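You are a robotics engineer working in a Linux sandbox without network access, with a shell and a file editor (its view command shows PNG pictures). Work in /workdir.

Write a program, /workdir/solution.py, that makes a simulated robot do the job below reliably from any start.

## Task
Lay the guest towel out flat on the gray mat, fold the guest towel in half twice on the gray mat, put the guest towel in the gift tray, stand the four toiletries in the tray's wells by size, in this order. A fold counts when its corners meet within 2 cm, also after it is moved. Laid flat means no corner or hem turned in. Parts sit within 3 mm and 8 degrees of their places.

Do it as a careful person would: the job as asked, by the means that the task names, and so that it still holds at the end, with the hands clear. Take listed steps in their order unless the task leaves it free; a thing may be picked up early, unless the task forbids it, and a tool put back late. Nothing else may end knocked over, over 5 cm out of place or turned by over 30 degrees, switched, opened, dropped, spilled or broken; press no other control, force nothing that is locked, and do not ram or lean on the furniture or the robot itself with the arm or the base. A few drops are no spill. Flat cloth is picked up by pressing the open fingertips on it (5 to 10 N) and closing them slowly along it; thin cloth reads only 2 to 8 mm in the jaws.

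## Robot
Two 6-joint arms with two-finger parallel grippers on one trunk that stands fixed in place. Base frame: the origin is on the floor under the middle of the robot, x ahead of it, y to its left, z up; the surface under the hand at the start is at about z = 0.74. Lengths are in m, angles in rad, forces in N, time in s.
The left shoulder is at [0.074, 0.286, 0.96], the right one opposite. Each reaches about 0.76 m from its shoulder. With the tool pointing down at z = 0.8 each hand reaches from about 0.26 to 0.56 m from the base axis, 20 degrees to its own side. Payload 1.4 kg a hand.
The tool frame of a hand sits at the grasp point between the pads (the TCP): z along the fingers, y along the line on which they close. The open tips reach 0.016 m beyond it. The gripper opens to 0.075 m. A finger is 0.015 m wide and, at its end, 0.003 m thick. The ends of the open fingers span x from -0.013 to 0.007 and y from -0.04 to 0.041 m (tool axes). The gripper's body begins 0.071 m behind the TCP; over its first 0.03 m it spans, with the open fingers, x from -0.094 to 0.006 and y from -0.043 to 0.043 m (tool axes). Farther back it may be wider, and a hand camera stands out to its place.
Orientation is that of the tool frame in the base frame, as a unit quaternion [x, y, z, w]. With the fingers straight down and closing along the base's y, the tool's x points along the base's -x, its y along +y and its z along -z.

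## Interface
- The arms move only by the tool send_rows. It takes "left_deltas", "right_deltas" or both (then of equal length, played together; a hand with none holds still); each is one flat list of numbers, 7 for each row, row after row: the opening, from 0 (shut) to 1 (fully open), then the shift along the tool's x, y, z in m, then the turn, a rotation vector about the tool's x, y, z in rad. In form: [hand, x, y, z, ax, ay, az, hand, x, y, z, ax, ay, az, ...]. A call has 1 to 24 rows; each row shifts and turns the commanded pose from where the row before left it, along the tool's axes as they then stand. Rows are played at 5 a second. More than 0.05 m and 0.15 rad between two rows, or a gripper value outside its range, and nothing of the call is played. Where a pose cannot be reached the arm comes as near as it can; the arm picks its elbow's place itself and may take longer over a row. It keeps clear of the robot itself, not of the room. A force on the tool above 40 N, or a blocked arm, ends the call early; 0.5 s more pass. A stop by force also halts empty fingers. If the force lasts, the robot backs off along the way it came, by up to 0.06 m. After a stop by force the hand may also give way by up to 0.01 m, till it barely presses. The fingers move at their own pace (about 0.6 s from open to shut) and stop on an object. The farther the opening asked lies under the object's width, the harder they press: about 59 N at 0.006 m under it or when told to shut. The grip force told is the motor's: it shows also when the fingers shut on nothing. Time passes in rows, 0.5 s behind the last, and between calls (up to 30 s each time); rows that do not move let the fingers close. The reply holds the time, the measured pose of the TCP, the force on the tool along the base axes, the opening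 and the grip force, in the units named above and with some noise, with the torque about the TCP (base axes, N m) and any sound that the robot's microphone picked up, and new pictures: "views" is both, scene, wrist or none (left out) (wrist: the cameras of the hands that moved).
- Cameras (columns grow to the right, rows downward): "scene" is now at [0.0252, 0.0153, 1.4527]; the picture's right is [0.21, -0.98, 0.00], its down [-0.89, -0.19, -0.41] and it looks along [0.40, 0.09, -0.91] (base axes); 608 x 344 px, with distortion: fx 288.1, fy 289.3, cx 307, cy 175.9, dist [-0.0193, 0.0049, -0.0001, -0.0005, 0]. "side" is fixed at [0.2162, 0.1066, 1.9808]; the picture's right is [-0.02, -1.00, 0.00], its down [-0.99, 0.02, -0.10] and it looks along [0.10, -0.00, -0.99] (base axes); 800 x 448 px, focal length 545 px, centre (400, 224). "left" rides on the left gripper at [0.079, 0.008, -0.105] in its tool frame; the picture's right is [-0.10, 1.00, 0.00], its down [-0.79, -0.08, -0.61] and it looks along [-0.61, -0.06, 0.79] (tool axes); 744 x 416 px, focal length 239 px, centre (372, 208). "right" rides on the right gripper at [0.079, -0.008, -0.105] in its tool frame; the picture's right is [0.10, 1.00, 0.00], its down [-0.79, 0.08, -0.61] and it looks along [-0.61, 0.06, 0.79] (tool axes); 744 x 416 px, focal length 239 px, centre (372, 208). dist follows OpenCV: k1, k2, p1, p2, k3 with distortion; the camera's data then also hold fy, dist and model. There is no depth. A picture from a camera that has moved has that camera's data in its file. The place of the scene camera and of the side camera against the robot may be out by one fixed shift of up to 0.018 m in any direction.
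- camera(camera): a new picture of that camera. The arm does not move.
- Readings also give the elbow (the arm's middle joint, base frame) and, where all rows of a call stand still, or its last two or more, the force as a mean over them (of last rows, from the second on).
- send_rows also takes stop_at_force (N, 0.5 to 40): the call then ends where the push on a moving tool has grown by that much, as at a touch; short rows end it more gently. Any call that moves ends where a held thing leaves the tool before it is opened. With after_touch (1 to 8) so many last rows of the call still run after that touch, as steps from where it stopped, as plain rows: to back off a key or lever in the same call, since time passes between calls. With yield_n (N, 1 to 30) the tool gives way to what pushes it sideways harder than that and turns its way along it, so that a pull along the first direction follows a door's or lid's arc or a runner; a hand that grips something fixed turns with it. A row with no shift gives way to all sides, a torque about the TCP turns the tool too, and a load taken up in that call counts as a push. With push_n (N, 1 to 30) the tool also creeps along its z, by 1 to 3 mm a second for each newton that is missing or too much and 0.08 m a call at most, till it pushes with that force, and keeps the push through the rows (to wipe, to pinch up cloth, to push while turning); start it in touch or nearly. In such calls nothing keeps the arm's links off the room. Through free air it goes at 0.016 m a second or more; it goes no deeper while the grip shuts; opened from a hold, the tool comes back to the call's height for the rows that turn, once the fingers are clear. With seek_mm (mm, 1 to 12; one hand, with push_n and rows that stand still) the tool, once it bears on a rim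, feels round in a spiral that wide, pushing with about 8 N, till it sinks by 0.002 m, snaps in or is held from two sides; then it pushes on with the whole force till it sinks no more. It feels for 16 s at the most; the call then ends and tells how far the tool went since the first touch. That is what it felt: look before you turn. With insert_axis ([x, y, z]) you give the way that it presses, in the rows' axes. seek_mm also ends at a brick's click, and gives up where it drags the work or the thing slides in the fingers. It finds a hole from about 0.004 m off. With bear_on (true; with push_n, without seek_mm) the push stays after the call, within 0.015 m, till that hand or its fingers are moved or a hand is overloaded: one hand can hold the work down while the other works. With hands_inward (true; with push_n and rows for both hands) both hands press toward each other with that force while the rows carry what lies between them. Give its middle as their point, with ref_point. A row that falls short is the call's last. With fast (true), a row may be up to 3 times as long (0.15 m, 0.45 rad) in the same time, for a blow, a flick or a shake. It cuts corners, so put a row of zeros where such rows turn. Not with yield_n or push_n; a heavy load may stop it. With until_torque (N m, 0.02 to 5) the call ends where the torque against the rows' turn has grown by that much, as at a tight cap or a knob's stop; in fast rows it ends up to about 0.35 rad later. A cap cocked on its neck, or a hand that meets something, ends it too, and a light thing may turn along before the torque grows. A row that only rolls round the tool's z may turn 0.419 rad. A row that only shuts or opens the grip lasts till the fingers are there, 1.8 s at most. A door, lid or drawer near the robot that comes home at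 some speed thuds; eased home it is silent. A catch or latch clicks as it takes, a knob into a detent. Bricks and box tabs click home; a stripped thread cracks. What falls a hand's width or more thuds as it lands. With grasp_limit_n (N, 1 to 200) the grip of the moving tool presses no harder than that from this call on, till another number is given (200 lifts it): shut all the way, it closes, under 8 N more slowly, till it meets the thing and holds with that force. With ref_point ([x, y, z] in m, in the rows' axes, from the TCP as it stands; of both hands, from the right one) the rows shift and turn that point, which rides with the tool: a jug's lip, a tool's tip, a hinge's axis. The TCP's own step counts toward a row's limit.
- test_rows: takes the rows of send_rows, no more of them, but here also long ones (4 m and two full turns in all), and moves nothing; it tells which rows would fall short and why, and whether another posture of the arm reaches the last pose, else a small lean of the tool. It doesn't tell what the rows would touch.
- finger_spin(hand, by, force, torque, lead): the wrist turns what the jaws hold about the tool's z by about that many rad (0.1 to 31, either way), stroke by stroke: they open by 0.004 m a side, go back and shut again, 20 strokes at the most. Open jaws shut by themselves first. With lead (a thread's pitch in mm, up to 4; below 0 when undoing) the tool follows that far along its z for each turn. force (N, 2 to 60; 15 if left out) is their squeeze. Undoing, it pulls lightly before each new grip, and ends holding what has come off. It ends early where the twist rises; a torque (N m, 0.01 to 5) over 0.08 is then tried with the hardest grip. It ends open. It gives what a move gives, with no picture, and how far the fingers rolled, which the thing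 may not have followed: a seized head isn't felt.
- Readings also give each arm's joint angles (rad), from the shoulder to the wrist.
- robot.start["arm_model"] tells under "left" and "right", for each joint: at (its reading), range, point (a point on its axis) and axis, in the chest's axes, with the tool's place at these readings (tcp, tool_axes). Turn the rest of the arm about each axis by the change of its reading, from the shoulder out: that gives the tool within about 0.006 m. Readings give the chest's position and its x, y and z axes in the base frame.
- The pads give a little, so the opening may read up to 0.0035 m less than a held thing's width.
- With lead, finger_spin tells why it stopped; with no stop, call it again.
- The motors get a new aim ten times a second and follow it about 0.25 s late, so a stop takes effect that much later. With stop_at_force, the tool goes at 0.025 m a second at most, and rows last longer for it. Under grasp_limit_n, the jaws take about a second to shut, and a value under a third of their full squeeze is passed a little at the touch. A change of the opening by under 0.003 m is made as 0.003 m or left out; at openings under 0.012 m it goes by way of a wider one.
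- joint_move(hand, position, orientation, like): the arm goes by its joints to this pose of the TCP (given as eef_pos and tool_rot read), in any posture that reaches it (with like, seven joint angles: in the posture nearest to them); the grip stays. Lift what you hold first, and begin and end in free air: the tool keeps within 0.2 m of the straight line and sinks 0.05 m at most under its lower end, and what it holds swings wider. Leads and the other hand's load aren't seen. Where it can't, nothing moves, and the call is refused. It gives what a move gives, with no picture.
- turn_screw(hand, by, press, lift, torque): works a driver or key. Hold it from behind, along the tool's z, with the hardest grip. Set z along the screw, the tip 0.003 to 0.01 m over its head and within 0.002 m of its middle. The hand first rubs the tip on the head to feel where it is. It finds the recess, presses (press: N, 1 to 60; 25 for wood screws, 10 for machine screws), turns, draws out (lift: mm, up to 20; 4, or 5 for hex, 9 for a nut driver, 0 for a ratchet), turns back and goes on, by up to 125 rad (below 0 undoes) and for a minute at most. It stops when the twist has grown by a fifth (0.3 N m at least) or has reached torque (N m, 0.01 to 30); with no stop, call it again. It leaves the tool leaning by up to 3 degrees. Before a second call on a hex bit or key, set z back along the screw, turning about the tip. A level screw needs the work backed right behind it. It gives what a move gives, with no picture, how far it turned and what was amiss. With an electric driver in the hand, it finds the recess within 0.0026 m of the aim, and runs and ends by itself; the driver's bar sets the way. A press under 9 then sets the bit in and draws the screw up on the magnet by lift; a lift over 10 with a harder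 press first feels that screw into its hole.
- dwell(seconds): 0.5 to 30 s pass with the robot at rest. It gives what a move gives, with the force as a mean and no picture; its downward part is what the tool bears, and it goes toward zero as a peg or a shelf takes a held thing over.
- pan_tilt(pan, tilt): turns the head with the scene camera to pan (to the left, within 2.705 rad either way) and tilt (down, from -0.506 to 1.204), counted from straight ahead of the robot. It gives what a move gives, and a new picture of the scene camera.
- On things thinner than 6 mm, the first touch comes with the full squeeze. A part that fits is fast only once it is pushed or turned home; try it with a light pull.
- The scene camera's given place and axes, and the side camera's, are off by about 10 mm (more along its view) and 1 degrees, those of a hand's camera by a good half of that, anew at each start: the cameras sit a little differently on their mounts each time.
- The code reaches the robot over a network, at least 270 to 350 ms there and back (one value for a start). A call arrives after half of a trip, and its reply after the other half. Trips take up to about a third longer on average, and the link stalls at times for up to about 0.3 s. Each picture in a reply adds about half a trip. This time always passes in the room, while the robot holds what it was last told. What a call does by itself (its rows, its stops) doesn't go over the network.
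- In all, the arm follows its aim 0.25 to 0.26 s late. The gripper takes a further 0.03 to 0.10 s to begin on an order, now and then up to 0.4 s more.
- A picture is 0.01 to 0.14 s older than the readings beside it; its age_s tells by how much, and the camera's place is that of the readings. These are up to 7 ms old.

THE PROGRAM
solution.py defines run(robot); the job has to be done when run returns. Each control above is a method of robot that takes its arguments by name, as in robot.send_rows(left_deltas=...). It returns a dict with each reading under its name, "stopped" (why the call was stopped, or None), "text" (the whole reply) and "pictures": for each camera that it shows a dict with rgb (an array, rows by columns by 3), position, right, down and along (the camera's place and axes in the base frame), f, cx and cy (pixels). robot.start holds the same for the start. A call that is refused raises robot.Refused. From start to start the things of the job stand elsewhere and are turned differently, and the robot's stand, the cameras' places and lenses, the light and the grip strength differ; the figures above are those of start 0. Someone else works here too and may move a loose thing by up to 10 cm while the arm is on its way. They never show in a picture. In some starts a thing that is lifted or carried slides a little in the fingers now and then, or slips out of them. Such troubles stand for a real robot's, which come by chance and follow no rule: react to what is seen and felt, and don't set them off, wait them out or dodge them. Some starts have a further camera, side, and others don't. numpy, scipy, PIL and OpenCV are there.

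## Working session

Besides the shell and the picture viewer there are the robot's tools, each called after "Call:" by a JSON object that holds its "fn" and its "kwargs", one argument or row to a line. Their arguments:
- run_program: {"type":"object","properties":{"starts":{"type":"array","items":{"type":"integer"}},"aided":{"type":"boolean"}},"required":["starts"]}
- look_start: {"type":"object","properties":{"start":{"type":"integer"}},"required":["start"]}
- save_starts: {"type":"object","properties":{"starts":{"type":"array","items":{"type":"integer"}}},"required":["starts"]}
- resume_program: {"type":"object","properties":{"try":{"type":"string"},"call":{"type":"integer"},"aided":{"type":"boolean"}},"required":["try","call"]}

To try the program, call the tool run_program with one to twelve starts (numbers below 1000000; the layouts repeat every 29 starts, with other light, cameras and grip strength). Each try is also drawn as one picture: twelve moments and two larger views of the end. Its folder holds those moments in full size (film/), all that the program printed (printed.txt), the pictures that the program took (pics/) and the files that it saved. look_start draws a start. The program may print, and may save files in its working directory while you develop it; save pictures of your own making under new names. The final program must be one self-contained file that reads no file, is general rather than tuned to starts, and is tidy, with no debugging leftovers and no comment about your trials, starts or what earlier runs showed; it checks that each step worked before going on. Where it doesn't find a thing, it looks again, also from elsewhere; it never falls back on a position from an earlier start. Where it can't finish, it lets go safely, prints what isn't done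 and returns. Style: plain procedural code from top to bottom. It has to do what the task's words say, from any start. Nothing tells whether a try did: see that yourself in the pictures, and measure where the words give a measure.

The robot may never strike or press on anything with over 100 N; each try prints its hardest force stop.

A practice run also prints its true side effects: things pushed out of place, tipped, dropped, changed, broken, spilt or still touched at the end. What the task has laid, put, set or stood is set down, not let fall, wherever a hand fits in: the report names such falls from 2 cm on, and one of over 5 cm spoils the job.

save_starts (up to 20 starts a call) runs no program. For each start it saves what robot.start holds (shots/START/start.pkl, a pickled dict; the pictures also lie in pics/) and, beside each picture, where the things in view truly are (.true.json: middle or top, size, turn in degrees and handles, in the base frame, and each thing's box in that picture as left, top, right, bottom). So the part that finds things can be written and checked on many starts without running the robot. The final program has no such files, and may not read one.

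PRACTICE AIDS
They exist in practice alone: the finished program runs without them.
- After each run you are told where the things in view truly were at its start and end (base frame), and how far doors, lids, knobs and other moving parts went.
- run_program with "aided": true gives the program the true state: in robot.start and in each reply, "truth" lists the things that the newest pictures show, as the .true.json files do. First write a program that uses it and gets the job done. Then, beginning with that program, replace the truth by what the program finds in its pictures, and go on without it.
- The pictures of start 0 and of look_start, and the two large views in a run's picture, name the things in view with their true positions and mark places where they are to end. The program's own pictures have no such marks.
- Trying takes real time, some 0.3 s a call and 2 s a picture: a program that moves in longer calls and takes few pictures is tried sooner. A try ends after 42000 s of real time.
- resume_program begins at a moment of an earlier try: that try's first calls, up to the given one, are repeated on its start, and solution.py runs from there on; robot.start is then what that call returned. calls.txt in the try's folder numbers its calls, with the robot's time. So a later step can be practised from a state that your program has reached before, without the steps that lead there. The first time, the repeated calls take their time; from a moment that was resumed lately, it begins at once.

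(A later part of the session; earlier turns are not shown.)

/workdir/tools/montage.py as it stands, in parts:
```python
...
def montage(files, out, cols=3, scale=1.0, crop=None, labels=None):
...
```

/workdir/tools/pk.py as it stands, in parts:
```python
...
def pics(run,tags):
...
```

```bash
cd /workdir; cat tools/ops.py; python3 tools/ops.py 030 depth2 squeeze | uniq | cut -c1-220
```

```text
# ops.py RUN : corner offsets (cm; along = toward the open end, across = toward the hems) after each fold / carry
import sys,re,glob,numpy as np
for d in sorted(glob.glob(f'/workdir/runs/{sys.argv[1]}_*')):
    out=[]; order=None; w=''; way=-1 if "'way': -1" in open(d+'/log.txt').read() else 1
    for l in open(d+'/log.txt'):
        if l.startswith('  #'): continue
        if re.match(r"\[\d+\] \{",l): V=eval(l[l.index('{'):]); out.append(l.split()[0]+str({k:V.get(k) for k in sys.argv[2:]}))
        m=re.match(r"\[\d+\] how (.*)",l)
        if m: w+=' '+m[1].replace(' ','')
        m=re.match(r'\[(\d+)\] closed \w+ \[.*?\] ([\d.]+)',l)
        if m: w+=' w%.1f'%(1000*float(m[2]))
        m=re.match(r'\[\d+\] slip \[.*?\] \[(.*?)\]',l)
        if m: w+=' cant%.2f'%abs(float(m[1].split()[1]))
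        if 'FLAT' in l: w=''
        if 'MISS' in l and order is not None: out.append('   MISS'+w); w=''
        m=re.match(r'\[(\d+)\] (fold1|fold2|after (?!slide)\w+) TOWEL (\[\[.*?\]\]) open \S+ top (\S+)',l)
        if not m: continue
        c=np.array(eval(m[3]))*100
        if m[2]=="fold1":
            y=np.argsort(c[:,1]); R=y[:2][np.argsort(c[y[:2],2])]; L=y[2:][np.argsort(c[y[2:],2])]; order=[L[0],L[1],R[1],R[0]][::way]; c=c[order]
            al=(c[0]-c[3])[:2]; al/=np.linalg.norm(al); hd=np.arctan2(al[1],al[0]); M=np.array([al,[way*al[1],-way*al[0]]]).T
            out.append('   %3s fold1 stays(%+.1f %+.1f) moves(%+.1f %+.1f) top %.1f'%(m[1],*(c[1]-c[0])[:2]@M,*(c[2]-c[3])[:2]@M,float(m[4])*100-74.1)+w); w=''; continue
        c=c[order]; rest=open(d+'/log.txt').read().split(l)[-1]; p=re.match(r'\[\d+\] packet \[(.*?)\]',re.sub(r'  #.*\n','',rest))
        if p and m[2]!='held2': hd=float(p[1].split()[2])
        al=np.array([np.cos(hd),np.sin(hd)]); o=(c-c[0])[:,:2]@np.array([al,[way*al[1],-way*al[0]]]).T; D=np.linalg.norm(o[:,None]-o,axis=-1)
        out.append('   %3s %-10s al %+.1f %+.1f %+.1f  ac %+.1f %+.1f %+.1f  z %s gap %.1f span %.1f top %.1f'%(m[1],m[2],*o[1:,0],*o[1:,1],np.round(c[:,2]-c[:,2].min(),1),o[2,0]-o[3,0],D.max(),float(m[4])*100-74.1)+w); w=''
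    print(d[-9:],*[o+'\n' for o in out],end='\n' if not out else '')
start2440 [525]{'depth2': None, 'squeeze': None}
    577 fold1 stays(-0.1 +1.6) moves(+0.4 -0.0) top 2.7 w5.0 w4.3
 [587]{'depth2': 0.05, 'squeeze': 5.5}
    627 fold2      al -0.1 +0.8 -0.8  ac +1.6 +1.4 +1.6  z [0.  0.8 1.6 2.4] gap 1.6 span 1.7 top 4.5 w15.5 cant0.60
    651 after stroke al +1.0 +0.4 +0.5  ac +3.2 +2.3 +3.1  z [0.  0.7 4.  4. ] gap -0.1 span 3.3 top 4.7
    692 fold1 stays(-5.4 +0.7) moves(-3.8 +0.2) top 6.3 w11.5
start2471 [417]{'depth2': None, 'squeeze': None}
    463 fold1 stays(+0.1 +0.5) moves(+0.4 +2.5) top 2.3 w4.2 w3.1
 [472]{'depth2': 0.06, 'squeeze': 5.5}
    512 fold2      al -0.0 +3.7 +0.7  ac +0.5 +0.8 -1.2  z [0.  0.5 1.4 3.4] gap 3.0 span 3.7 top 5.1 w13.6 cant0.40
    531 after stroke al +0.1 +3.7 +2.5  ac +0.5 +0.7 -1.7  z [0.  0.5 1.4 1.4] gap 1.2 span 3.7 top 5.1
    MISS w8.7
    MISS
start2514 [154]{'depth2': None, 'squeeze': None}
    204 fold1 stays(-0.4 +1.1) moves(+0.3 -0.1) top 2.2 w3.5 w4.7
 [214]{'depth2': 0.05, 'squeeze': 12}
    254 fold2      al -0.3 +0.1 -1.6  ac +1.0 +1.3 +1.6  z [0.  0.9 1.9 2.2] gap 1.7 span 2.3 top 4.3 w13.3 cant0.60
    278 after stroke al +0.8 +1.2 +1.0  ac +0.9 +0.2 -0.4  z [0.  0.8 1.8 4. ] gap 0.2 span 1.4 top 4.2
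    318 fold1 stays(-4.1 -0.9) moves(-4.4 -3.0) top 5.9 w11.7
 [501]{'depth2': 0.05, 'squeeze': 12}
    548 fold1 stays(+0.7 -0.6) moves(+1.1 +1.7) top 2.3 w2.7 w3.1
    572 fold1 stays(+0.7 -0.5) moves(+1.2 +1.7) top 2.3
 [572]{'depth2': 0.04, 'squeeze': 5.5}
    608 fold2      al +0.7 +0.6 -0.7  ac -0.6 +0.9 -0.6  z [0.  0.9 1.2 1.9] gap 1.2 span 1.9 top 4.9 w12.5 cant0.80
    629 after stroke al -0.6 +0.8 -0.6  ac -0.8 -0.7 +0.6  z [0.  0.9 1.2 1.9] gap 1.4 span 1.9 top 4.7
    676 after mat  al -0.9 +0.8 +0.4  ac -4.8 -4.3 -3.1  z [0.  0.  0.2 1.7] gap 0.4 span 4.8 top 4.9 (0.0,0.02,0.06,0.065,0.025,0.45,15) w23.8
    729 after mat  al -0.7 +0.8 +0.9  ac -4.6 -4.4 -2.8  z [0.  0.  0.1 1.7] gap -0.1 span 4.6 top 4.8 (0.3,0.025,0.028,0.06,0.008,0.45,15) w19.1
    784 after tray al -2.3 -1.1 +2.6  ac -7.8 -7.8 -7.5  z [1.7 0.  0.  0. ] gap -3.7 span 8.1 top 8.5 (0.0,0.03,0.035,0.06,0.025,0.2,200) w13.7
    MISS
start2546 [483]{'depth2': None, 'squeeze': None}
    533 fold1 stays(+0.9 -1.0) moves(+1.7 +0.4) top 2.6 w5.1 w8.5
 [543]{'depth2': 0.04, 'squeeze': 5.5}
    583 fold2      al +0.9 +0.5 -0.4  ac -0.8 +0.4 -0.0  z [0.  1.3 1.3 2.7] gap 0.9 span 1.5 top 4.0 w11.9 cant0.70
    605 after stroke al +1.0 +0.4 -0.3  ac -0.7 +0.7 +0.2  z [0.  1.1 1.1 2.5] gap 0.7 span 1.6 top 3.9
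    652 after mat  al +1.2 +4.4 +5.9  ac -0.4 -4.5 -6.2  z [0.  0.9 0.  3.1] gap -1.5 span 8.6 top 3.7 (0.3,0.025,0.028,0.06,0.008,0.45,15) w12.6
 [787]{'depth2': 0.04, 'squeeze': 5.5}
    837 fold1 stays(+0.4 -1.0) moves(+0.7 -0.3) top 2.7 w3.7 w4.8
    862 fold1 stays(+0.3 -0.9) moves(+0.8 -0.3) top 2.4
 [862]{'depth2': 0.05, 'squeeze': 5.5}
    902 fold2      al +0.4 +0.3 -1.5  ac -0.8 -0.0 +0.4  z [0.  1.1 1.5 2.9] gap 1.8 span 2.2 top 4.1 w16.7 cant0.90
    926 after stroke al -0.6 +0.0 +0.4  ac -0.4 -0.4 +1.5  z [0.  0.8 1.3 2.9] gap -0.4 span 2.1 top 4.0
    973 after mat  al +3.6 +13.9 +16.7  ac -2.5 -2.0 -3.3  z [1.3 0.  0.  0. ] gap -2.8 span 17.0 top 5.3 (0.0,0.03,0.035,0.06,0.025,0.2,200) w8.5
start2578 [239]{'depth2': None, 'squeeze': None}
    288 fold1 stays(+1.0 -0.9) moves(+1.1 +0.1) top 2.2 w5.1 w3.4
 [298]{'depth2': 0.05, 'squeeze': 5.5}
    338 fold2      al +0.7 +1.2 -0.2  ac -0.7 -0.3 -0.7  z [0.  0.5 0.9 2.4] gap 1.4 span 1.5 top 4.6 w16.0 cant0.65
    360 after stroke al +0.6 +1.1 -0.2  ac -0.7 -0.3 -0.7  z [0.  0.5 0.9 1.9] gap 1.3 span 1.4 top 4.6
    402 fold1 stays(-20.1 -1.7) moves(+0.8 +0.0) top 4.3 w11.2
 [776]{'depth2': 0.05, 'squeeze': 5.5}
    825 fold1 stays(+0.0 -0.2) moves(+0.1 -0.8) top 2.3 w4.4 w3.1
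    849 fold1 stays(-0.0 -0.1) moves(+0.1 -0.8) top 2.3
 [849]{'depth2': 0.06, 'squeeze': 5.5}
    890 fold2      al -0.1 +4.3 +2.1  ac -0.1 -0.8 +0.9  z [0.  0.6 0.1 1.7] gap 2.2 span 4.5 top 3.5 w14.3 cant0.85
    914 after stroke al -0.1 +4.3 +2.1  ac -0.1 -0.8 +0.9  z [0.  0.6 0.1 1.6] gap 2.2 span 4.5 top 3.4
    954 after mat  al -0.1 +4.5 +2.7  ac +0.2 -0.2 +1.3  z [0.  1.  0.  0.5] gap 1.8 span 4.6 top 3.6 (0.0,0.03,0.035,0.06,0.025,0.2,200) w12.2
    1007 after mat  al -0.5 +5.2 +3.7  ac +0.2 +1.6 +3.2  z [0.  1.4 0.  0.4] gap 1.5 span 5.9 top 3.6 (0.6,0.016,0.016,0.06,0.012,0.45,200) w7.1
start2608 [161]{'depth2': None, 'squeeze': None}
    214 fold1 stays(+0.7 -0.4) moves(+0.8 +0.9) top 2.2 w4.1 w4.3
 [224]{'depth2': 0.06, 'squeeze': 5.5}
    263 fold2      al +0.6 +0.8 -0.4  ac -0.4 +0.6 -0.2  z [0.  0.7 1.  2.2] gap 1.2 span 1.5 top 3.9 w13.7 cant0.80
    289 after stroke al +0.4 +0.8 +0.2  ac -0.3 +0.7 -0.1  z [0.  0.6 1.  2. ] gap 0.6 span 1.1 top 3.9
    336 after mat  al +4.5 +5.6 +4.0  ac +3.1 +6.5 +5.1  z [0.  0.  0.1 0.6] gap 1.6 span 8.6 top 4.1 (0.6,0.016,0.016,0.06,0.012,0.45,200) w7.6
 [517]{'depth2': 0.06, 'squeeze': 5.5}
    568 fold1 stays(+0.0 -0.1) moves(+0.1 -0.2) top 2.1 w4.5 w2.7
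    592 fold1 stays(-0.0 -0.1) moves(+0.1 -0.3) top 2.1
 [592]{'depth2': 0.05, 'squeeze': 12}
    632 fold2      al -0.1 +0.4 -0.9  ac -0.1 +0.1 +0.6  z [0.  0.6 2.4 2.4] gap 1.3 span 1.4 top 3.9 w13.9 cant0.80
    657 after stroke al +0.0 +0.8 +0.1  ac -0.1 +0.0 +0.8  z [0.  0.6 2.8 2.4] gap 0.7 span 1.0 top 4.8
    721 after mat  al +0.0 +0.8 -1.1  ac -0.1 -0.4 +0.2  z [0.  0.6 1.8 1.9] gap 1.9 span 2.0 top 3.8 (0.0,0.015,0.035,0.072,0.012,0.45,15) w23.0
    774 after mat  al +3.2 +3.9 +2.5  ac +0.6 +0.5 +1.0  z [0.  0.  0.8 2. ] gap 1.4 span 3.9 top 4.2 (0.0,0.022,0.035,0.065,0.025,0.45,15) w23.0
    827 after tray al +3.2 +3.9 +2.8  ac +0.2 +0.0 +1.0  z [0.  0.  0.6 2.5] gap 1.1 span 3.9 top 6.4 (0.6,0.022,0.022,0.07,0.025,0.45,15) w24.7
    885 after mat  al +0.8 +1.3 -0.5  ac +0.9 +0.2 +1.3  z [0.  0.5 0.9 1.6] gap 1.9 span 2.1 top 4.0 (0.0,0.02,0.06,0.065,0.025,0.45,15) w24.5
start2611 [189]{'depth2': None, 'squeeze': None}
    241 fold1 stays(+0.0 +0.1) moves(+0.5 -0.5) top 2.3 w5.0 w4.6
    263 fold1 stays(-0.1 +0.1) moves(+0.5 +0.1) top 2.4
 [263]{'depth2': 0.05, 'squeeze': 12}
    306 fold2      al -0.2 +0.2 -1.3  ac +0.1 +1.1 +0.2  z [0.  0.6 0.6 3. ] gap 1.5 span 1.7 top 4.2 w14.9 cant0.76
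    330 after stroke al -1.2 -1.9 -1.3  ac -0.0 +0.7 -0.4  z [0.  0.4 0.9 4.4] gap -0.6 span 2.0 top 4.6
    MISS w22.4
 [547]{'depth2': 0.05, 'squeeze': 12}
    593 fold1 stays(-0.3 -0.2) moves(+0.7 -1.3) top 2.4 w2.6 w2.6
 [603]{'depth2': 0.04, 'squeeze': 5.5}
    643 fold2      al -0.3 +1.4 -0.6  ac -0.3 -1.0 +0.8  z [0.  0.6 1.1 1.8] gap 2.0 span 2.7 top 4.2 w6.6 cant0.45
    667 after stroke al -0.2 -1.2 +0.1  ac -0.2 -0.5 +1.2  z [0.  0.3 1.1 3.5] gap -1.3 span 2.1 top 5.5
    729 after mat  al -0.6 +0.4 +3.4  ac -0.6 -3.8 -2.0  z [0.1 0.6 1.  0. ] gap -3.0 span 4.2 top 4.4 (0.0,0.015,0.035,0.072,0.012,0.45,15) w17.5
    779 after mat  al +1.7 +1.1 +6.0  ac -3.9 -7.6 -4.9  z [0.3 0.4 0.7 0. ] gap -4.9 span 7.8 top 4.9 (0.0,0.022,0.035,0.065,0.025,0.45,15) w20.5
 [933]{'depth2': 0.04, 'squeeze': 5.5}
    984 fold1 stays(-0.3 +1.6) moves(+0.2 -0.1) top 2.0 w3.6 w4.0
    1007 fold1 stays(-0.3 +1.5) moves(+0.2 -0.1) top 2.0
 [1007]{'depth2': 0.05, 'squeeze': 5.5}
    1050 fold2      al -0.2 +0.4 -1.2  ac +1.6 +2.1 +2.0  z [0.  0.3 1.2 1.5] gap 1.5 span 2.3 top 4.0 w12.5 cant0.75
    1069 after stroke al -0.3 +0.4 -1.2  ac +1.5 +2.1 +2.1  z [0.  0.3 1.1 1.5] gap 1.5 span 2.4 top 4.0
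start2651 [323]{'depth2': None, 'squeeze': None}
    373 fold1 stays(+0.3 -0.4) moves(+0.7 -0.2) top 2.8 w4.4 w3.3
    396 fold1 stays(+0.4 -0.4) moves(+0.7 -0.3) top 2.7
 [396]{'depth2': 0.04, 'squeeze': 5.5}
    436 fold2      al +0.3 +1.3 -0.8  ac -0.4 +0.0 +0.3  z [0.  0.5 1.6 1.7] gap 2.1 span 2.1 top 4.3 w12.9 cant0.71
    460 after stroke al +0.4 +1.3 +0.0  ac -0.4 -0.1 +0.4  z [0.  0.5 1.5 1.7] gap 1.3 span 1.4 top 4.4
    506 after mat  al +2.2 +3.4 +2.7  ac -0.1 +0.4 +0.8  z [0.  0.  0.  1.9] gap 0.7 span 3.4 top 5.0 (0.0,0.022,0.035,0.065,0.025,0.45,15) w26.3
    557 after mat  al +0.6 +1.4 +0.5  ac -0.7 -0.4 -0.6  z [0.  0.5 1.  1.6] gap 0.9 span 1.4 top 4.1 (0.6,0.022,0.022,0.07,0.025,0.45,15) w22.6
    612 after tray al +5.3 +7.5 +7.3  ac +9.8 +10.5 +10.1  z [0.  0.  0.2 2.5] gap 0.1 span 12.9 top 6.2 (0.0,0.02,0.06,0.065,0.025,0.45,15) w25.5
    MISS
start2681 [157]{'depth2': None, 'squeeze': None}
    203 fold1 stays(+0.4 -0.2) moves(+0.4 +0.2) top 2.3 w5.9 w2.8
    226 fold1 stays(+0.4 -0.2) moves(+0.3 +0.2) top 2.2
 [226]{'depth2': 0.05, 'squeeze': 5.5}
    267 fold2      al +0.2 +1.1 -0.6  ac -0.1 +0.4 +0.4  z [0.  0.6 1.3 1.8] gap 1.7 span 1.7 top 4.1 w11.5 cant0.80
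    292 after stroke al +0.2 +1.2 -0.4  ac -0.2 +0.3 +0.4  z [0.  0.6 1.3 1.8] gap 1.6 span 1.6 top 4.1
    333 fold1 stays(-22.6 -2.3) moves(+0.8 -0.4) top 3.3 w10.5
 [608]{'depth2': 0.05, 'squeeze': 5.5}
    657 fold1 stays(+0.8 -0.8) moves(+1.2 +1.0) top 2.2 w2.8 w5.3
 [667]{'depth2': 0.06, 'squeeze': 5.5}
    707 fold2      al +0.4 +0.5 +0.5  ac -0.8 +1.7 +0.7  z [0.  1.2 2.8 3.4] gap -0.0 span 2.6 top 3.6 w13.3 cant0.56
    728 after stroke al +1.2 +3.7 +2.9  ac -0.9 +0.6 -0.8  z [0.  1.1 5.  5.8] gap 0.8 span 3.7 top 6.0
    776 after mat  al +1.7 +14.0 +11.0  ac +0.4 -17.0 +2.0  z [0.  0.8 0.1 0.9] gap 3.1 span 22.0 top 4.9 (0.6,0.022,0.022,0.07,0.025,0.45,15) w9.8
 [1045]{'depth2': 0.06, 'squeeze': 5.5}
start2719 [209]{'depth2': None, 'squeeze': None}
    258 fold1 stays(+0.2 +0.4) moves(+1.3 +1.7) top 2.3 w2.7 w3.5
    286 fold1 stays(+0.2 +0.3) moves(+1.3 +1.7) top 2.3
 [286]{'depth2': 0.06, 'squeeze': 5.5}
    325 fold2      al +0.3 +0.6 -1.0  ac +0.4 +0.6 -1.1  z [0.  0.8 1.3 2.2] gap 1.6 span 2.3 top 5.8 w15.6 cant0.80
    348 after stroke al +0.4 +0.6 -0.8  ac +0.5 +0.7 -1.0  z [0.  0.8 1.3 2.1] gap 1.4 span 2.2 top 5.9
    387 fold1 stays(-21.0 -0.2) moves(+0.8 +0.3) top 3.1 w14.4
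    MISS w6.2 w4.3 w4.7 w7.8 w7.0 w2.0 w2.7 w5.1
start2750 [230]{'depth2': None, 'squeeze': None}
    280 fold1 stays(+0.7 +1.0) moves(+0.8 +3.0) top 2.6 w4.8 w3.6
    304 fold1 stays(+0.7 +1.1) moves(+0.8 +3.0) top 2.3
 [304]{'depth2': 0.05, 'squeeze': 12}
    346 fold2      al +0.5 +1.2 -0.4  ac +1.1 +1.5 -1.5  z [0.  0.5 1.1 2.1] gap 1.6 span 3.4 top 4.8 w12.4 cant0.80
    370 after stroke al +0.5 +1.2 -0.1  ac +1.1 +1.5 -1.4  z [0.  0.5 1.2 2.1] gap 1.3 span 3.2 top 4.8
    408 fold1 stays(-21.5 -1.0) moves(+1.6 +2.4) top 3.6 w14.6
    MISS w4.0 w4.0 w4.4 w2.8 w4.0 w4.0 w4.2 w2.8 w2.8 w0.0 w0.0 w0.0 w4.2 w5.6 w5.0
start2764 [205]{'depth2': None, 'squeeze': None}
    256 fold1 stays(+0.5 -1.0) moves(+0.9 +0.2) top 2.2 w4.9 w5.7
    288 fold1 stays(+0.5 -0.9) moves(+0.9 +0.2) top 2.2
 [288]{'depth2': 0.04, 'squeeze': 5.5}
    328 fold2      al +0.5 +0.8 -1.9  ac -0.9 -1.1 -1.5  z [0.  0.7 1.2 1.9] gap 2.7 span 2.8 top 5.2 w10.1 cant0.75
    352 after stroke al +0.5 +0.9 -0.8  ac -0.9 -1.0 -2.0  z [0.  0.6 1.2 1.9] gap 1.6 span 2.2 top 5.1
    392 fold1 stays(-22.6 -2.3) moves(+0.0 +0.0) top 3.7 w12.5
    MISS w3.6 w3.9 w2.1 w3.4
    MISS w2.6
 [685]{'depth2': 0.04, 'squeeze': 5.5}
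    734 fold1 stays(-0.2 +0.2) moves(-0.2 -0.4) top 2.6 w7.0 w4.7
 [744]{'depth2': 0.05, 'squeeze': 5.5}
    787 fold2      al -0.4 +0.2 -4.0  ac +0.2 -0.4 +0.7  z [0.  0.5 1.1 1.6] gap 4.1 span 4.3 top 5.0 w14.8 cant0.35
    811 after stroke al +0.4 -0.4 +0.6  ac +0.4 -0.6 +3.3  z [0.  0.4 0.8 1.6] gap -1.0 span 4.1 top 4.7
    856 after mat  al +0.1 +0.3 +4.5  ac -1.5 -5.7 -1.7  z [0. 0. 0. 0.] gap -4.2 span 5.8 top 6.1 (0.0,0.03,0.035,0.06,0.025,0.2,200) w14.0
```

```bash
cd /workdir; python3 tools/ops.py 029 depth2 | uniq | grep -v fold1 | cut -c1-200; sed -n '/^def packet_grip/,$p' tmp/src_029/i_fold.py; grep -n HOWS tmp/src_029/x15.py | head -3
```

```text
start2088 [15]{'depth2': 0.035}
    253 fold2      al +0.4 +1.2 -1.9  ac -0.2 -0.8 -1.0  z [0.  0.5 1.1 1.9] gap 3.1 span 3.1 top 5.3 w8.0 cant0.40
    318 after mat  al +1.1 +1.8 -0.4  ac -0.1 -1.3 -1.8  z [0.  0.2 1.2 2.5] gap 2.2 span 2.3 top 5.1 (0.0,0.027,0.05,'slip') w16.3 cant0.76
    337 after pat  al +1.0 +1.8 -0.2  ac -0.0 -1.2 -1.9  z [0.  0.2 1.  1.9] gap 2.0 span 2.2 top 4.8
    376 after mat  al +15.1 +15.2 +13.1  ac -1.9 -2.7 -3.2  z [0.6 0.  1.1 1.4] gap 2.1 span 15.4 top 5.4 (0.6,0.005,0.062,'pin') w16.7
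 [376]{'depth2': 0.05}
    MISS w6.5 w6.8
start2119 [14]{'depth2': 0.05}
    242 fold2      al +0.1 +0.8 -0.4  ac -0.2 +0.1 +0.0  z [0.  1.  2.  2.1] gap 1.2 span 1.2 top 4.4 w14.4 cant0.65
    292 after mat  al +0.6 +2.1 +0.6  ac +0.0 +0.8 +1.2  z [0.  0.6 1.3 1.9] gap 1.5 span 2.2 top 3.7 (0.6,0.005,0.062,'pin') w12.4
    310 after pat  al +0.7 +2.1 +0.7  ac +0.2 +0.9 +1.3  z [0.  0.6 1.3 1.8] gap 1.5 span 2.3 top 3.7
    346 after mat  al +9.6 +11.1 +9.6  ac -3.4 -1.7 -1.3  z [0.  0.  0.1 0.9] gap 1.5 span 11.2 top 4.3 (0.0,0.045,0.05,'slip') w12.0 cant0.75
 [346]{'depth2': 0.05}
    MISS w7.6 w8.0 w6.8 w7.2 w4.8
    MISS w6.0 w6.4 w5.6 w0.0 w0.0
start2149 [19]{'depth2': 0.05}
    245 fold2      al -0.4 +0.7 -2.3  ac +0.4 +0.0 +0.1  z [0.  0.5 1.2 3.2] gap 3.0 span 3.0 top 4.7 w14.4 cant0.80
    288 after mat  al +0.2 +1.6 -0.2  ac +0.7 +0.1 +0.8  z [0.  0.3 1.1 2.3] gap 1.8 span 1.9 top 4.7 (0.0,0.045,0.05,'slip') w15.2 cant0.76
    306 after pat  al +0.3 +1.5 -0.3  ac +0.8 +0.1 +0.8  z [0.  0.3 1.  2.1] gap 1.8 span 1.9 top 4.6
    344 after mat  al -1.3 -0.1 -2.1  ac +1.4 +0.9 +1.2  z [0.  0.3 0.4 2.3] gap 2.1 span 2.5 top 5.0 (0.0,0.027,0.05,'pin') w17.6
    362 after pat  al -1.3 +0.1 -1.9  ac +1.4 +0.8 +1.1  z [0.  0.2 0.4 2.1] gap 2.0 span 2.2 top 5.0
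    399 after mat  al -0.3 +1.0 -0.9  ac +1.7 +0.8 +1.8  z [0.  0.5 0.8 2.1] gap 1.9 span 2.1 top 4.5 (0.6,0.005,0.062,'slip') w16.8 cant0.75
    418 after pat  al -0.5 +0.8 -1.0  ac +1.7 +0.8 +1.8  z [0.  0.3 0.7 2. ] gap 1.8 span 2.0 top 4.5
    460 after mat  al +0.2 +1.2 -0.8  ac +1.6 +0.9 +2.1  z [0.  0.8 1.2 2.3] gap 2.0 span 2.4 top 5.0 (0.3,0.015,0.062,'slip') w15.2 cant0.76
    478 after pat  al +0.2 +1.2 -0.8  ac +1.8 +1.1 +2.2  z [0.  0.6 0.9 2. ] gap 2.1 span 2.3 top 4.2
    519 after mat  al +12.9 +14.1 +12.5  ac +1.1 +0.3 +0.7  z [0.  1.1 1.1 2.5] gap 1.6 span 14.1 top 4.4 (0.0,0.027,0.05,'slip') w16.8 cant0.76
 [519]{'depth2': 0.035}
    MISS w5.2 w2.4
start2180 [14]{'depth2': 0.035}
    796 fold2      al -0.5 +1.2 -1.2  ac +0.5 +1.3 +1.2  z [0.  0.4 0.3 1.9] gap 2.4 span 2.4 top 4.9 w9.9 cant0.76
 [804]{'depth2': 0.05}
start2211 [14]{'depth2': 0.05}
    216 fold2      al +0.3 -37.0 -37.4  ac -0.1 -0.4 +0.6  z [0.  0.6 1.5 0. ] gap 0.3 span 37.7 top 2.2 w9.4 cant0.60
 [223]{'depth2': 0.05}
    MISS w4.3 w4.3
    MISS w0.0
    MISS w7.8 w8.6 w3.5
start2241 [14]{'depth2': 0.05}
    252 fold2      al -0.1 +0.8 -0.8  ac +0.3 +1.2 +0.7  z [0.  0.5 1.4 2.4] gap 1.6 span 1.7 top 4.4 w13.6 cant0.75
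    300 after mat  al +1.2 +3.1 +1.9  ac +0.6 +1.7 +1.8  z [0.  0.  0.1 1.1] gap 1.2 span 3.5 top 3.5 (0.3,0.015,0.062,'slip') w13.6 cant0.76
    319 after pat  al +1.2 +3.1 +1.7  ac +0.6 +1.7 +1.9  z [0.  0.  0.2 1. ] gap 1.3 span 3.5 top 3.4
    360 after mat  al +2.4 +4.1 +3.0  ac -3.9 -2.8 -2.1  z [0.  0.  0.2 1. ] gap 1.1 span 5.0 top 3.0 (0.0,0.027,0.05,'slip') w12.8 cant0.76
    379 after pat  al +2.5 +4.2 +3.0  ac -3.8 -2.7 -2.0  z [0.  0.  0.2 0.8] gap 1.2 span 5.0 top 3.1
    423 after mat  al +4.9 +8.9 +7.5  ac -3.7 -8.6 -7.3  z [0.  0.  0.3 1.4] gap 1.4 span 12.4 top 3.1 (0.6,0.005,0.062,'pin') w14.6
 [423]{'depth2': 0.035}
    MISS w7.7 w4.6 w5.3 w6.2 w6.2
start2271 [15]{'depth2': 0.035}
    493 fold2      al -0.5 +0.2 -7.0  ac -0.2 -1.8 +1.8  z [0.  0.8 2.6 0.9] gap 7.2 span 8.0 top 4.8 w10.1 cant0.45
 [501]{'depth2': 0.05}
start2302 [14]{'depth2': 0.05}
    244 fold2      al -0.0 +1.0 -2.6  ac -0.3 +0.2 +0.3  z [0.  0.6 1.8 1.9] gap 3.6 span 3.6 top 4.5 w13.1 cant0.60
    293 after mat  al -0.0 +1.0 -2.5  ac +0.9 +1.0 +3.0  z [0.  0.7 1.1 2. ] gap 3.5 span 4.0 top 4.1 (0.6,0.005,0.062,'pin') w13.1
    311 after pat  al -0.0 +0.9 -2.6  ac +0.8 +0.9 +2.8  z [0.  0.5 0.7 1.8] gap 3.5 span 4.0 top 4.0
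    351 after mat  al +0.0 +1.0 -2.3  ac -0.3 -0.6 +1.0  z [0.  0.6 1.1 2. ] gap 3.3 span 3.7 top 4.0 (0.0,0.045,0.05,'slip') w14.2 cant0.76
    370 after pat  al +0.0 +1.0 -2.3  ac -0.3 -0.6 +1.1  z [0.  0.6 1.1 1.9] gap 3.3 span 3.7 top 4.0
    413 after mat  al +0.3 +1.5 -1.3  ac -0.6 -1.7 +0.3  z [0.  0.6 1.  2.1] gap 2.8 span 3.4 top 4.2 (0.0,0.027,0.05,'pin') w16.0
    431 after pat  al +0.3 +1.5 -1.2  ac -0.6 -1.7 +0.3  z [0.  0.5 1.  2. ] gap 2.6 span 3.3 top 4.1
    473 after mat  al +1.0 +1.6 -1.2  ac -1.3 -2.6 +0.2  z [0.  0.2 0.5 1.9] gap 2.8 span 4.0 top 3.9 (0.6,0.005,0.062,'slip') w14.8 cant0.76
    493 after pat  al +1.0 +1.8 -1.1  ac -1.4 -2.7 +0.1  z [0.  0.2 0.6 1.7] gap 2.9 span 4.0 top 3.8
    534 after mat  al +1.4 +2.2 -0.7  ac -2.4 -3.5 -0.8  z [0.  0.  0.6 1.9] gap 2.9 span 4.1 top 3.3 (0.3,0.015,0.062,'slip') w13.5 cant0.76
    554 after pat  al +1.5 +2.3 -0.6  ac -2.3 -3.5 -1.0  z [0.1 0.  0.6 1.8] gap 2.8 span 4.2 top 3.3
 [554]{'depth2': 0.05}
start2334 [14]{'depth2': 0.05}
    717 fold2      al +0.3 +2.7 +1.7  ac -1.1 +0.3 +0.9  z [0.  0.5 0.  2. ] gap 1.0 span 2.7 top 3.9 w14.9 cant0.75
 [724]{'depth2': 0.035}
start2365 [14]{'depth2': 0.035}
    247 fold2      al -0.0 +1.1 -1.2  ac +0.2 -0.2 -0.3  z [0.  0.6 0.9 2.5] gap 2.3 span 2.3 top 5.7 w5.1 cant0.40
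    310 after mat  al +2.1 +3.2 +0.8  ac -1.5 -5.1 -4.6  z [0.  0.8 1.9 3.2] gap 2.4 span 6.0 top 3.4 (0.0,0.027,0.05,'pin') w18.6
    331 after pat  al +1.7 +2.7 +0.5  ac -1.7 -5.4 -4.9  z [0.  0.8 1.2 2.3] gap 2.2 span 6.0 top 3.2
 [331]{'depth2': 0.05}
start2395 [14]{'depth2': 0.05}
start2426 [13]{'depth2': 0.05}
    243 fold2      al +0.6 +6.1 +2.1  ac -0.1 -25.1 -29.2  z [10.1 11.   0.   2.8] gap 4.0 span 29.2 top 3.3 w16.2 cant0.65
 [250]{'depth2': 0.035}
    MISS w4.2 w5.0 w7.2 w4.6 w7.2 w0.0 w0.0
    MISS w0.0 w3.7
def packet_grip(make, pose, half, side, **rest):
    """A grip on the folded towel's open end; its frame's x runs to that end, and the corners lie to the left."""
    askew, inset, depth = V["how"][:3]
    grip = make(from_frame(half - [0, inset], pose), -ray(pose[2] + askew), side, depth, 4, play=0.1, **rest)
    if grip["kind"] == "clamp" and grip["floor"] > MAT_TOP:
        grip["jaw"] = depth + 0.008
    return {**grip, "pose": pose, "hang": (2 * half - [0, inset]) @ ray(askew) - depth - 0.01}


def laying_packet(end):
    track = laying(end, end["hang"], V["drag"])
    if end.get("cant"):
        track = track[:2] + [hover(end, end["hang"] + V["drag"] - 0.08, end["hang"] - 0.05, 0.7 * end["cant"]), hover(end, 0.0, 0.03, end["cant"])]
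    return track


def strain(hand, grip):
    """What a grip on all layers costs a hand: it holds them best upright, within easy reach."""
    out = grip["spot"] - arm_base(hand)
    return fit_turn(hand, grip) + 3 * abs(grip["turn"][1]) + 3 * max(length(out) - 0.42, 0) + 0.1 * abs(wrap(grip["yaw"] - heading(out)))


def plan_carry(pose, half, goals, floor):
    """The cheapest way to take the folded towel from a pose to one of the goals: its cost, the hand, and the two grips."""
    plans = []
    for hand in V["hands"]:
        for side in (1, -1):
            grip = packet_grip(clamp, pose, half, side, floor=ground(pose[:2]))
            cost = strain(hand, grip)
            for goal in goals if cost < 10 else []:
                end = packet_grip(landing, goal, half, side, floor=floor)
                plans.append((cost + steady_tilt(hand, end, laying_packet) + strain(hand, end), hand, grip, end))
    return min(plans, key=lambda plan: plan[0], default=(np.inf, None, None, None))


def tray_poses(half):
    """The two ways in which the folded towel can lie in the tray's compartment, with the spare length at its open end."""
    lies = state["tray"][2] + np.array([0.5, -0.5]) * np.pi
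    return [np.append(from_frame(COMPARTMENT, state["tray"]) - ray(lie) * np.clip(0.107 - half[0], 0, 0.015), lie) for lie in lies]


def handy_pose(pose, half):
    """A pose on the mat to which the folded towel can be carried, and from which it goes best into the tray."""
    options = []
    for hand in HANDS:
        for side in (1, -1):
            ends = [packet_grip(landing, goal, half, side, floor=FLOOR) for goal in tray_poses(half)]
            options.append((min(strain(hand, end) for end in ends), hand, side))
    _, hand, side = min(options)
    log("tray hands", options)
    options = []
    for turned in V["way"] * np.array([0.5, 0.65, 0.8, 0.95]) * np.pi:
        for spot in plan_grid(0.04, (0.09, -0.14), (0.18, 0.15)).reshape(-1, 2):
            goal = np.append(from_frame(spot, state["place"]), state["place"][2] + turned)
            corners = from_frame(box_points([*-half, 0], [*half, 0], (5, 5, 1))[:, :2], goal)
            if room_around(corners).min() > 0.035 and box_distance(in_frame(corners, state["mat"]), MAT).max() < -0.01:
                grip = packet_grip(clamp, goal, half, side)
                stretch = max(length(grip["spot"] - arm_base(h)) for h in (hand, "left"))
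                options.append((3 * max(stretch - 0.4, 0.33 - stretch, 0) + 0.1 * abs(wrap(goal[2] - pose[2])) + 0.5 * length(goal[:2] - pose[:2]), goal, grip))
    found = [(cost + strain(hand, grip), goal) for cost, goal, grip in sorted(options, key=lambda option: option[0])[:12]]
    log("handy", [(round(float(c), 2), g) for c, g in found[:4]])
    return min(found, key=lambda option: option[0], default=(0, pose))[1]


def carry_packet(rim, hand, grip, end):
    """Hang the folded towel up by all its layers at its open end, and lay it down as the end grip tells."""
    log("carry", hand, grip["side"], grip["turn"], end["turn"], end["pose"])
    if not take({hand: grip}, rim, V["squeeze"]):
        return False
    tw("nipped")
    if V["how"][3] == "slip":
        end["turn"][2] = 0.0
        end["cant"] = slant_for(hand, end, 0.022, 0.45, V["cant3"], V["jaw3"])
    track, hang = laying_packet(end), end["hang"]
    top, wish = track[0]
    passed = np.linspace(grip["spot"] + grip["inward"] * 0.8 * hang, top[:2], 20)
    under = [solid[3] for solid in state["solids"].values() if box_distance(in_frame(passed, solid[0]), solid[1]).min() < 0.13]
    high = max(max(under + [MAT_TOP]) + hang + 0.04, top[2])
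    lift = [hover(grip, *stop) for stop in ((0.005, 0.04, 0.6), (0.25 * hang, 0.7 * hang, 0.4), (0.7 * hang, hang + 0.02, 0.2), (0.8 * hang, high - grip["floor"], 0.0))]
    if not carry({hand: lift}, 0.03):
        return False
    first = aimed_angles(hand)
    places = sweep(hand, aimed_tip(hand), at(top, high), 4)
    if not carry({hand: [(place, first + (unwound(hand, top, wish) - first) * k / 4) for k, place in enumerate(places)]}, 0.04):
        return False
    if not carry({hand: track[:1] * 4}, 0.03, DEV_BOTH):
        return False
    tw("over4")
    if not carry({hand: track}, 0.022):
        return False
    if V["how"][3] == "slip":
        settle({hand: air_step(hand, *track[-1])[:2]}, 0.004, 1)
        slip_out(hand, end, 0.013, 0.45, V["jaw3"])
        return True
    end["kind"] = "clamp"
    move({hand: [clamp_step(end, 0.0, UP * 0.012, 3)]})
    settle({hand: clamp_step(end, 0.0, UP * 0.012)[:2]}, 0.003, 1)
    set_down({hand: end}, 0.012, V["brush3"])
    return True
18:HOWS=[(0.0,0.027,0.05,'slip'),(0.6,0.005,0.062,'pin'),(0.0,0.045,0.05,'slip'),(0.0,0.027,0.05,'pin'),(0.6,0.005,0.062,'slip'),(0.3,0.015,0.062,'slip')]
42:            V['how']=HOWS[k%6]; k+=1; log('how',V['how'])
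```

```bash
cd /workdir; cat tools/pk.py tools/montage.py tools/fl.py; grep -vE '^  #' runs/030_start2608/log.txt | sed -n '/^\[657\]/,$p' | cut -c1-230 | head -70
```

```text
# pictures taken just before given tags: pk.py RUN tag1,tag2 [max]
import sys,re
def pics(run,tags):
    out=[]; last=[]
    for l in open(f'/workdir/runs/{run}/log.txt'):
        if l.startswith('  #'):
            f=re.findall(r"'(\d+_\w+\.png)'",l); n=int(l.split()[0][1:])
            if f: last=f
        m=re.match(r'\[(\d+)\] ([\w ]+?) TOWEL',l)
        if m and m.group(2) in tags: out.append((m.group(2),n,[f'/workdir/runs/{run}/pics/'+x for x in last]))
    return out
import sys, numpy as np
from PIL import Image, ImageDraw
def montage(files, out, cols=3, scale=1.0, crop=None, labels=None):
    ims=[]
    for i,f in enumerate(files):
        im=Image.open(f).convert('RGB') if isinstance(f,str) else Image.fromarray(f)
        if crop: im=im.crop(crop)
        if scale!=1: im=im.resize((int(im.width*scale),int(im.height*scale)),Image.LANCZOS)
        d=ImageDraw.Draw(im)
        lab=labels[i] if labels else (f if isinstance(f,str) else str(i))
        d.text((3,3),str(lab)[-40:],fill=(255,255,0))
        ims.append(im)
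    w=max(i.width for i in ims); h=max(i.height for i in ims)
    rows=(len(ims)+cols-1)//cols
    M=Image.new('RGB',(w*cols,h*rows))
    for k,im in enumerate(ims): M.paste(im,((k%cols)*w,(k//cols)*h))
    M.save(out)
if __name__=='__main__':
    montage(sys.argv[4:],sys.argv[1],int(sys.argv[2]),float(sys.argv[3]))
# fl.py RUN_START t0 t1 : plan-view-free montage of scene looks during flattening, with what was done after each
import sys,re
sys.path.insert(0,'/workdir/tools')
from montage import montage
from PIL import Image
import numpy as np
run,t0,t1=sys.argv[1],float(sys.argv[2]),float(sys.argv[3]); fs,labs=[],[]; last=None
for l in open(f'/workdir/runs/{run}/log.txt'):
    if l.startswith('  #'):
        f=re.findall(r"'(\d+_scene\.png)'",l)
        if f: last=f'/workdir/runs/{run}/pics/'+f[-1]
        continue
    m=re.match(r'\[(\d+)\] (\w+)(.*)',l)
    if not m or not t0<=int(m[1])<=t1: continue
    if m[2]=='look':
        fs.append(last); labs.append(m[1]+' open'+re.search(r'open (\S+)',l)[1]); print('\n'+labs[-1],end=' ')
    elif m[2]=='pair': print('pair',*m[3].split()[:3],end='; ')
    elif m[2]=='closed': print(m[3].split()[0][0]+'w%.1f'%(1000*float(re.search(r'\] ([\d.]+)',m[3])[1])),end=' ')
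    elif m[2]=='stretch': print('lack%.1f'%(100*float(m[3].split()[1])),end=' ')
    elif m[2] in('anchor','spread','MISS','LOST','FLAT','anew'): print(m[2],end=' ')
    elif m[2]=='drift' and 'None' in m[3]: print('nodrift',end=' ')
print()
if len(sys.argv)>4: montage(fs,sys.argv[4],5,1.0,crop=(110,20,470,290),labels=labs)
[657] after stroke TOWEL [[0.409, 0.128, 0.749], [0.41, 0.128, 0.743], [0.417, 0.125, 0.767], [0.408, 0.12, 0.771]] open 0.26 top 0.789 edges [0.006 0.025 0.011 0.023] diag [0.02  0.029]
[657] packet [ 0.3709  0.2081 -1.8338] [0.093  0.0766]
[657] how (0.0, 0.015, 0.035, 0.072, 0.012, 0.45, 15)
[657] op False inf
[657] op slide [ 0.34    0.2901 -1.5698]
[673] after slide TOWEL [[0.399, 0.191, 0.749], [0.399, 0.191, 0.743], [0.406, 0.194, 0.761], [0.397, 0.181, 0.765]] open 0.27 top 0.778 edges [0.006 0.02  0.016 0.019] diag [0.014 0.024]
[673] packet [ 0.3412  0.2776 -1.6476] [0.0942 0.0726]
[673] lies [ 0.0012 -0.0125 -0.0777]
[673] op False 0.030322821425210613
[673] carry left 1 [-0.0768  0.      0.    ] [0.001 0.    0.   ] [ 0.34    0.2901 -1.5698]
[678] drift left [0.002  0.0015] [-0.0768  0.      0.    ] [0.3754 0.2316]
[688] down left [-0.0015 -0.0001 -0.0006] [-0.0731  0.0008 -0.0065] [-0.3, 1.0, 10.1]
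[695] closed left [-0.0046 -0.0007  0.0003] 0.023 [3.8, -0.6, 6.4]
[695] nipped TOWEL [[0.401, 0.219, 0.744], [0.4, 0.212, 0.742], [0.403, 0.214, 0.756], [0.4, 0.203, 0.751]] open 0.23 top 0.784 edges [0.007 0.014 0.012 0.017] diag [0.013 0.013]
[701] over4 TOWEL [[0.408, 0.405, 0.908], [0.409, 0.403, 0.895], [0.412, 0.4, 0.921], [0.41, 0.388, 0.904]] open 0.12 top 0.952 edges [0.013 0.026 0.021 0.018] diag [0.014 0.018]
[712] landed TOWEL [[0.4, 0.264, 0.749], [0.403, 0.257, 0.743], [0.404, 0.266, 0.763], [0.402, 0.248, 0.755]] open 0.22 top 0.791 edges [0.01  0.022 0.02  0.017] diag [0.015 0.015]
[721] after mat TOWEL [[0.403, 0.212, 0.749], [0.404, 0.212, 0.743], [0.407, 0.223, 0.762], [0.399, 0.205, 0.761]] open 0.26 top 0.779 edges [0.006 0.022 0.02  0.014] diag [0.017 0.02 ]
[721] packet [ 0.3503  0.2979 -1.6978] [0.0933 0.0691]
[721] lies [-0.0078  0.0103] -0.12792949573436907
[721] peek top left 0 0.05 [ 1.4423 -0.     -0.1   ]
[725] top4 TOWEL [[0.403, 0.212, 0.749], [0.404, 0.212, 0.743], [0.407, 0.223, 0.762], [0.399, 0.205, 0.761]] open 0.26 top 0.779 edges [0.006 0.022 0.02  0.014] diag [0.017 0.02 ]
[725] peek diag left 0.03 0.16 [1.5125 0.3    0.    ]
[728] diag4 TOWEL [[0.403, 0.212, 0.749], [0.404, 0.212, 0.743], [0.407, 0.223, 0.762], [0.399, 0.205, 0.761]] open 0.26 top 0.779 edges [0.006 0.022 0.02  0.014] diag [0.017 0.02 ]
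[728] how (0.0, 0.022, 0.035, 0.065, 0.025, 0.45, 15)
[728] op False 0.016725896880334455
[728] carry left 1 [-0.127  0.     0.   ] [0.001 0.    0.   ] [ 0.34    0.2901 -1.5698]
[732] drift left [0.0025 0.0005] [-0.127  0.     0.   ] [0.3792 0.2552]
[742] down left [ 0.0007 -0.0003 -0.0005] [-0.1352 -0.0013 -0.0049] [-5.7, 0.4, 9.4]
[749] squeeze 9.6
[749] closed left [-0.0013  0.0001 -0.0016] 0.023 [-5.1, 0.3, 11.3]
[749] nipped TOWEL [[0.404, 0.234, 0.747], [0.405, 0.229, 0.743], [0.405, 0.243, 0.754], [0.402, 0.229, 0.752]] open 0.23 top 0.782 edges [0.006 0.018 0.014 0.007] diag [0.011 0.009]
[756] over4 TOWEL [[0.409, 0.396, 0.894], [0.403, 0.394, 0.876], [0.407, 0.4, 0.916], [0.409, 0.389, 0.901]] open 0.12 top 0.945 edges [0.019 0.041 0.019 0.01 ] diag [0.022 0.026]
[766] landed TOWEL [[0.4, 0.258, 0.746], [0.39, 0.277, 0.742], [0.399, 0.276, 0.761], [0.399, 0.26, 0.758]] open 0.22 top 0.789 edges [0.022 0.021 0.016 0.012] diag [0.023 0.025]
[774] after mat TOWEL [[0.39, 0.222, 0.743], [0.39, 0.255, 0.743], [0.395, 0.229, 0.763], [0.388, 0.216, 0.751]] open 0.25 top 0.783 edges [0.033 0.033 0.019 0.01 ] diag [0.022 0.04 ]
[774] packet [ 0.345   0.3062 -1.7561] [0.0924 0.0684]
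[774] lies [-0.0162  0.005 ] -0.1863045220903068
[774] peek top left 0 0.05 [ 1.4467 -0.     -0.1   ]
[779] top4 TOWEL [[0.39, 0.222, 0.743], [0.39, 0.255, 0.743], [0.395, 0.228, 0.762], [0.388, 0.215, 0.751]] open 0.26 top 0.78 edges [0.033 0.033 0.018 0.011] diag [0.021 0.041]
[779] peek diag left 0 0.65 [ 1.5069 -0.      0.3   ]
[782] diag4 TOWEL [[0.39, 0.221, 0.743], [0.39, 0.255, 0.743], [0.394, 0.228, 0.761], [0.387, 0.215, 0.751]] open 0.26 top 0.781 edges [0.034 0.033 0.018 0.01 ] diag [0.02  0.041]
[782] how (0.6, 0.022, 0.022, 0.07, 0.025, 0.45, 15)
[782] op True 1.2596080790918935
[782] carry left 1 [0.4147 0.     0.    ] [-0.9686  0.25    0.    ] [0.462  0.0261 3.1438]
[784] drift left [0.001 0.001] [0.4147 0.     0.    ] [0.3635 0.2605]
[792] down left [ 0.0005 -0.0011 -0.001 ] [ 0.4079 -0.0018  0.0031] [0.6, 0.5, 8.9]
[797] closed left [-0.0037  0.0031 -0.0008] 0.0247 [1.2, 1.7, 3.9]
[797] nipped TOWEL [[0.37, 0.252, 0.742], [0.383, 0.269, 0.745], [0.378, 0.26, 0.748], [0.369, 0.247, 0.745]] open 0.21 top 0.785 edges [0.022 0.011 0.016 0.006] diag [0.013 0.026]
[806] over4 TOWEL [[0.549, 0.079, 0.914], [0.56, 0.071, 0.927], [0.55, 0.075, 0.93], [0.54, 0.079, 0.916]] open 0.13 top 0.97 edges [0.019 0.011 0.018 0.009] diag [0.017 0.024]
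[818] landed TOWEL [[0.432, 0.002, 0.758], [0.449, -0.002, 0.764], [0.443, 0.004, 0.773], [0.426, -0.002, 0.767]] open 0.21 top 0.81 edges [0.018 0.012 0.019 0.012] diag [0.019 0.023]
[827] after tray TOWEL [[0.391, -0.019, 0.758], [0.423, -0.021, 0.758], [0.394, -0.027, 0.783], [0.384, -0.016, 0.764]] open 0.25 top 0.805 edges [0.032 0.039 0.024 0.01 ] diag [0.026 0.04 ]
[827] packet [0.4594 0.0294 3.0137] [0.0957 0.0682]
[827] lies [ 0.0026 -0.0033] -0.13007540888641067
[827] peek top right 0 0.08 [-0.1265 -0.     -0.1   ]
[831] top4 TOWEL [[0.391, -0.019, 0.758], [0.423, -0.021, 0.758], [0.395, -0.027, 0.786], [0.384, -0.017, 0.768]] open 0.25 top 0.806 edges [0.032 0.04  0.023 0.012] diag [0.029 0.04 ]
[831] peek diag right 0 0.14 [ 0.62 -0.    0.3 ]
[834] diag4 TOWEL [[0.39, -0.019, 0.758], [0.423, -0.021, 0.758], [0.393, -0.026, 0.782], [0.384, -0.016, 0.763]] open 0.25 top 0.804 edges [0.033 0.039 0.023 0.008] diag [0.025 0.04 ]
[834] how (0.0, 0.02, 0.06, 0.065, 0.025, 0.45, 15)
[834] tray hands [(np.float64(0.19152532134231126), 'left', 1), (np.float64(0.3296935176945752), 'left', -1), (np.float64(1.4437678372020895), 'right', 1), (np.float64(0.2548870687694008), 'right', -1)]
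[834] handy [(0.04, array([ 0.385 ,  0.2888, -1.5698])), (0.03, array([ 0.385 ,  0.3288, -1.5698])), (0.06, array([ 0.425 ,  0.2888, -1.5698])), (0.05, array([ 0.3849,  0.3688, -1.5698]))]
[834] op False 0.19383522870803782
[834] carry left 1 [-1.6987  0.      0.    ] [0.001 0.    0.   ] [ 0.385   0.3288 -1.5698]
[842] drift left [ 0.003  -0.0025] [-1.6987  0.      0.    ] [0.4155 0.0268]
[852] down left [ 0.0008 -0.0002 -0.    ] [-1.705   0.0106 -0.004 ] [0.2, 0.0, 9.8]
[857] closed left [-0.0004  0.0029  0.0015] 0.0245 [0.5, -0.5, 5.0]
[857] nipped TOWEL [[0.383, -0.026, 0.758], [0.422, -0.02, 0.758], [0.38, -0.023, 0.785], [0.376, -0.019, 0.763]] open 0.22 top 0.807 edges [0.039 0.05  0.023 0.011] diag [0.027 0.046]
[867] over4 TOWEL [[0.455, 0.432, 0.874], [0.448, 0.445, 0.873], [0.456, 0.427, 0.92], [0.449, 0.418, 0.889]] open 0.11 top 0.953 edges [0.015 0.051 0.033 0.021] diag [0.046 0.031]
[876] landed TOWEL [[0.443, 0.272, 0.75], [0.432, 0.279, 0.746], [0.446, 0.299, 0.774], [0.434, 0.274, 0.763]] open 0.22 top 0.802 edges [0.014 0.037 0.03  0.016] diag [0.036 0.018]
[885] after mat TOWEL [[0.449, 0.251, 0.748], [0.44, 0.259, 0.743], [0.453, 0.265, 0.759], [0.443, 0.246, 0.752]] open 0.25 top 0.781 edges [0.013 0.021 0.023 0.009] diag [0.018 0.016]
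[885] packet [ 0.3901  0.3373 -1.5254] [0.0958 0.0706]
[885] lies [-0.0086  0.0052] 0.04446637584832924
```

```bash
cd /workdir; cat > tmp/v1.py <<'E'
import sys; sys.path.insert(0,'tools')
from pk import pics
from montage import montage
for run in sys.argv[1:2]:
    P=pics(run,sys.argv[2].split(','))
    fs=[];labs=[]
    for tag,n,f in P[int(sys.argv[3]):int(sys.argv[4])]:
        fs.append(f[-1]); labs.append(f'{tag} {n}')
    montage(fs,'tmp/m.png',int(sys.argv[5]) if len(sys.argv)>5 else 4,0.8,crop=(130,40,610,416),labels=labs)
    print(len(P),labs)
E
python3 tmp/v1.py 030_start2608 nipped,over4,landed,diag4 4 24
```

```text
21 ['diag4 239', 'nipped 260', 'over4 263', 'landed 268', 'diag4 274', 'nipped 282', 'over4 285', 'landed 289', 'diag4 295', 'nipped 301', 'over4 304', 'landed 309', 'diag4 315', 'nipped 323', 'over4 326', 'landed 330', 'diag4 336']
```

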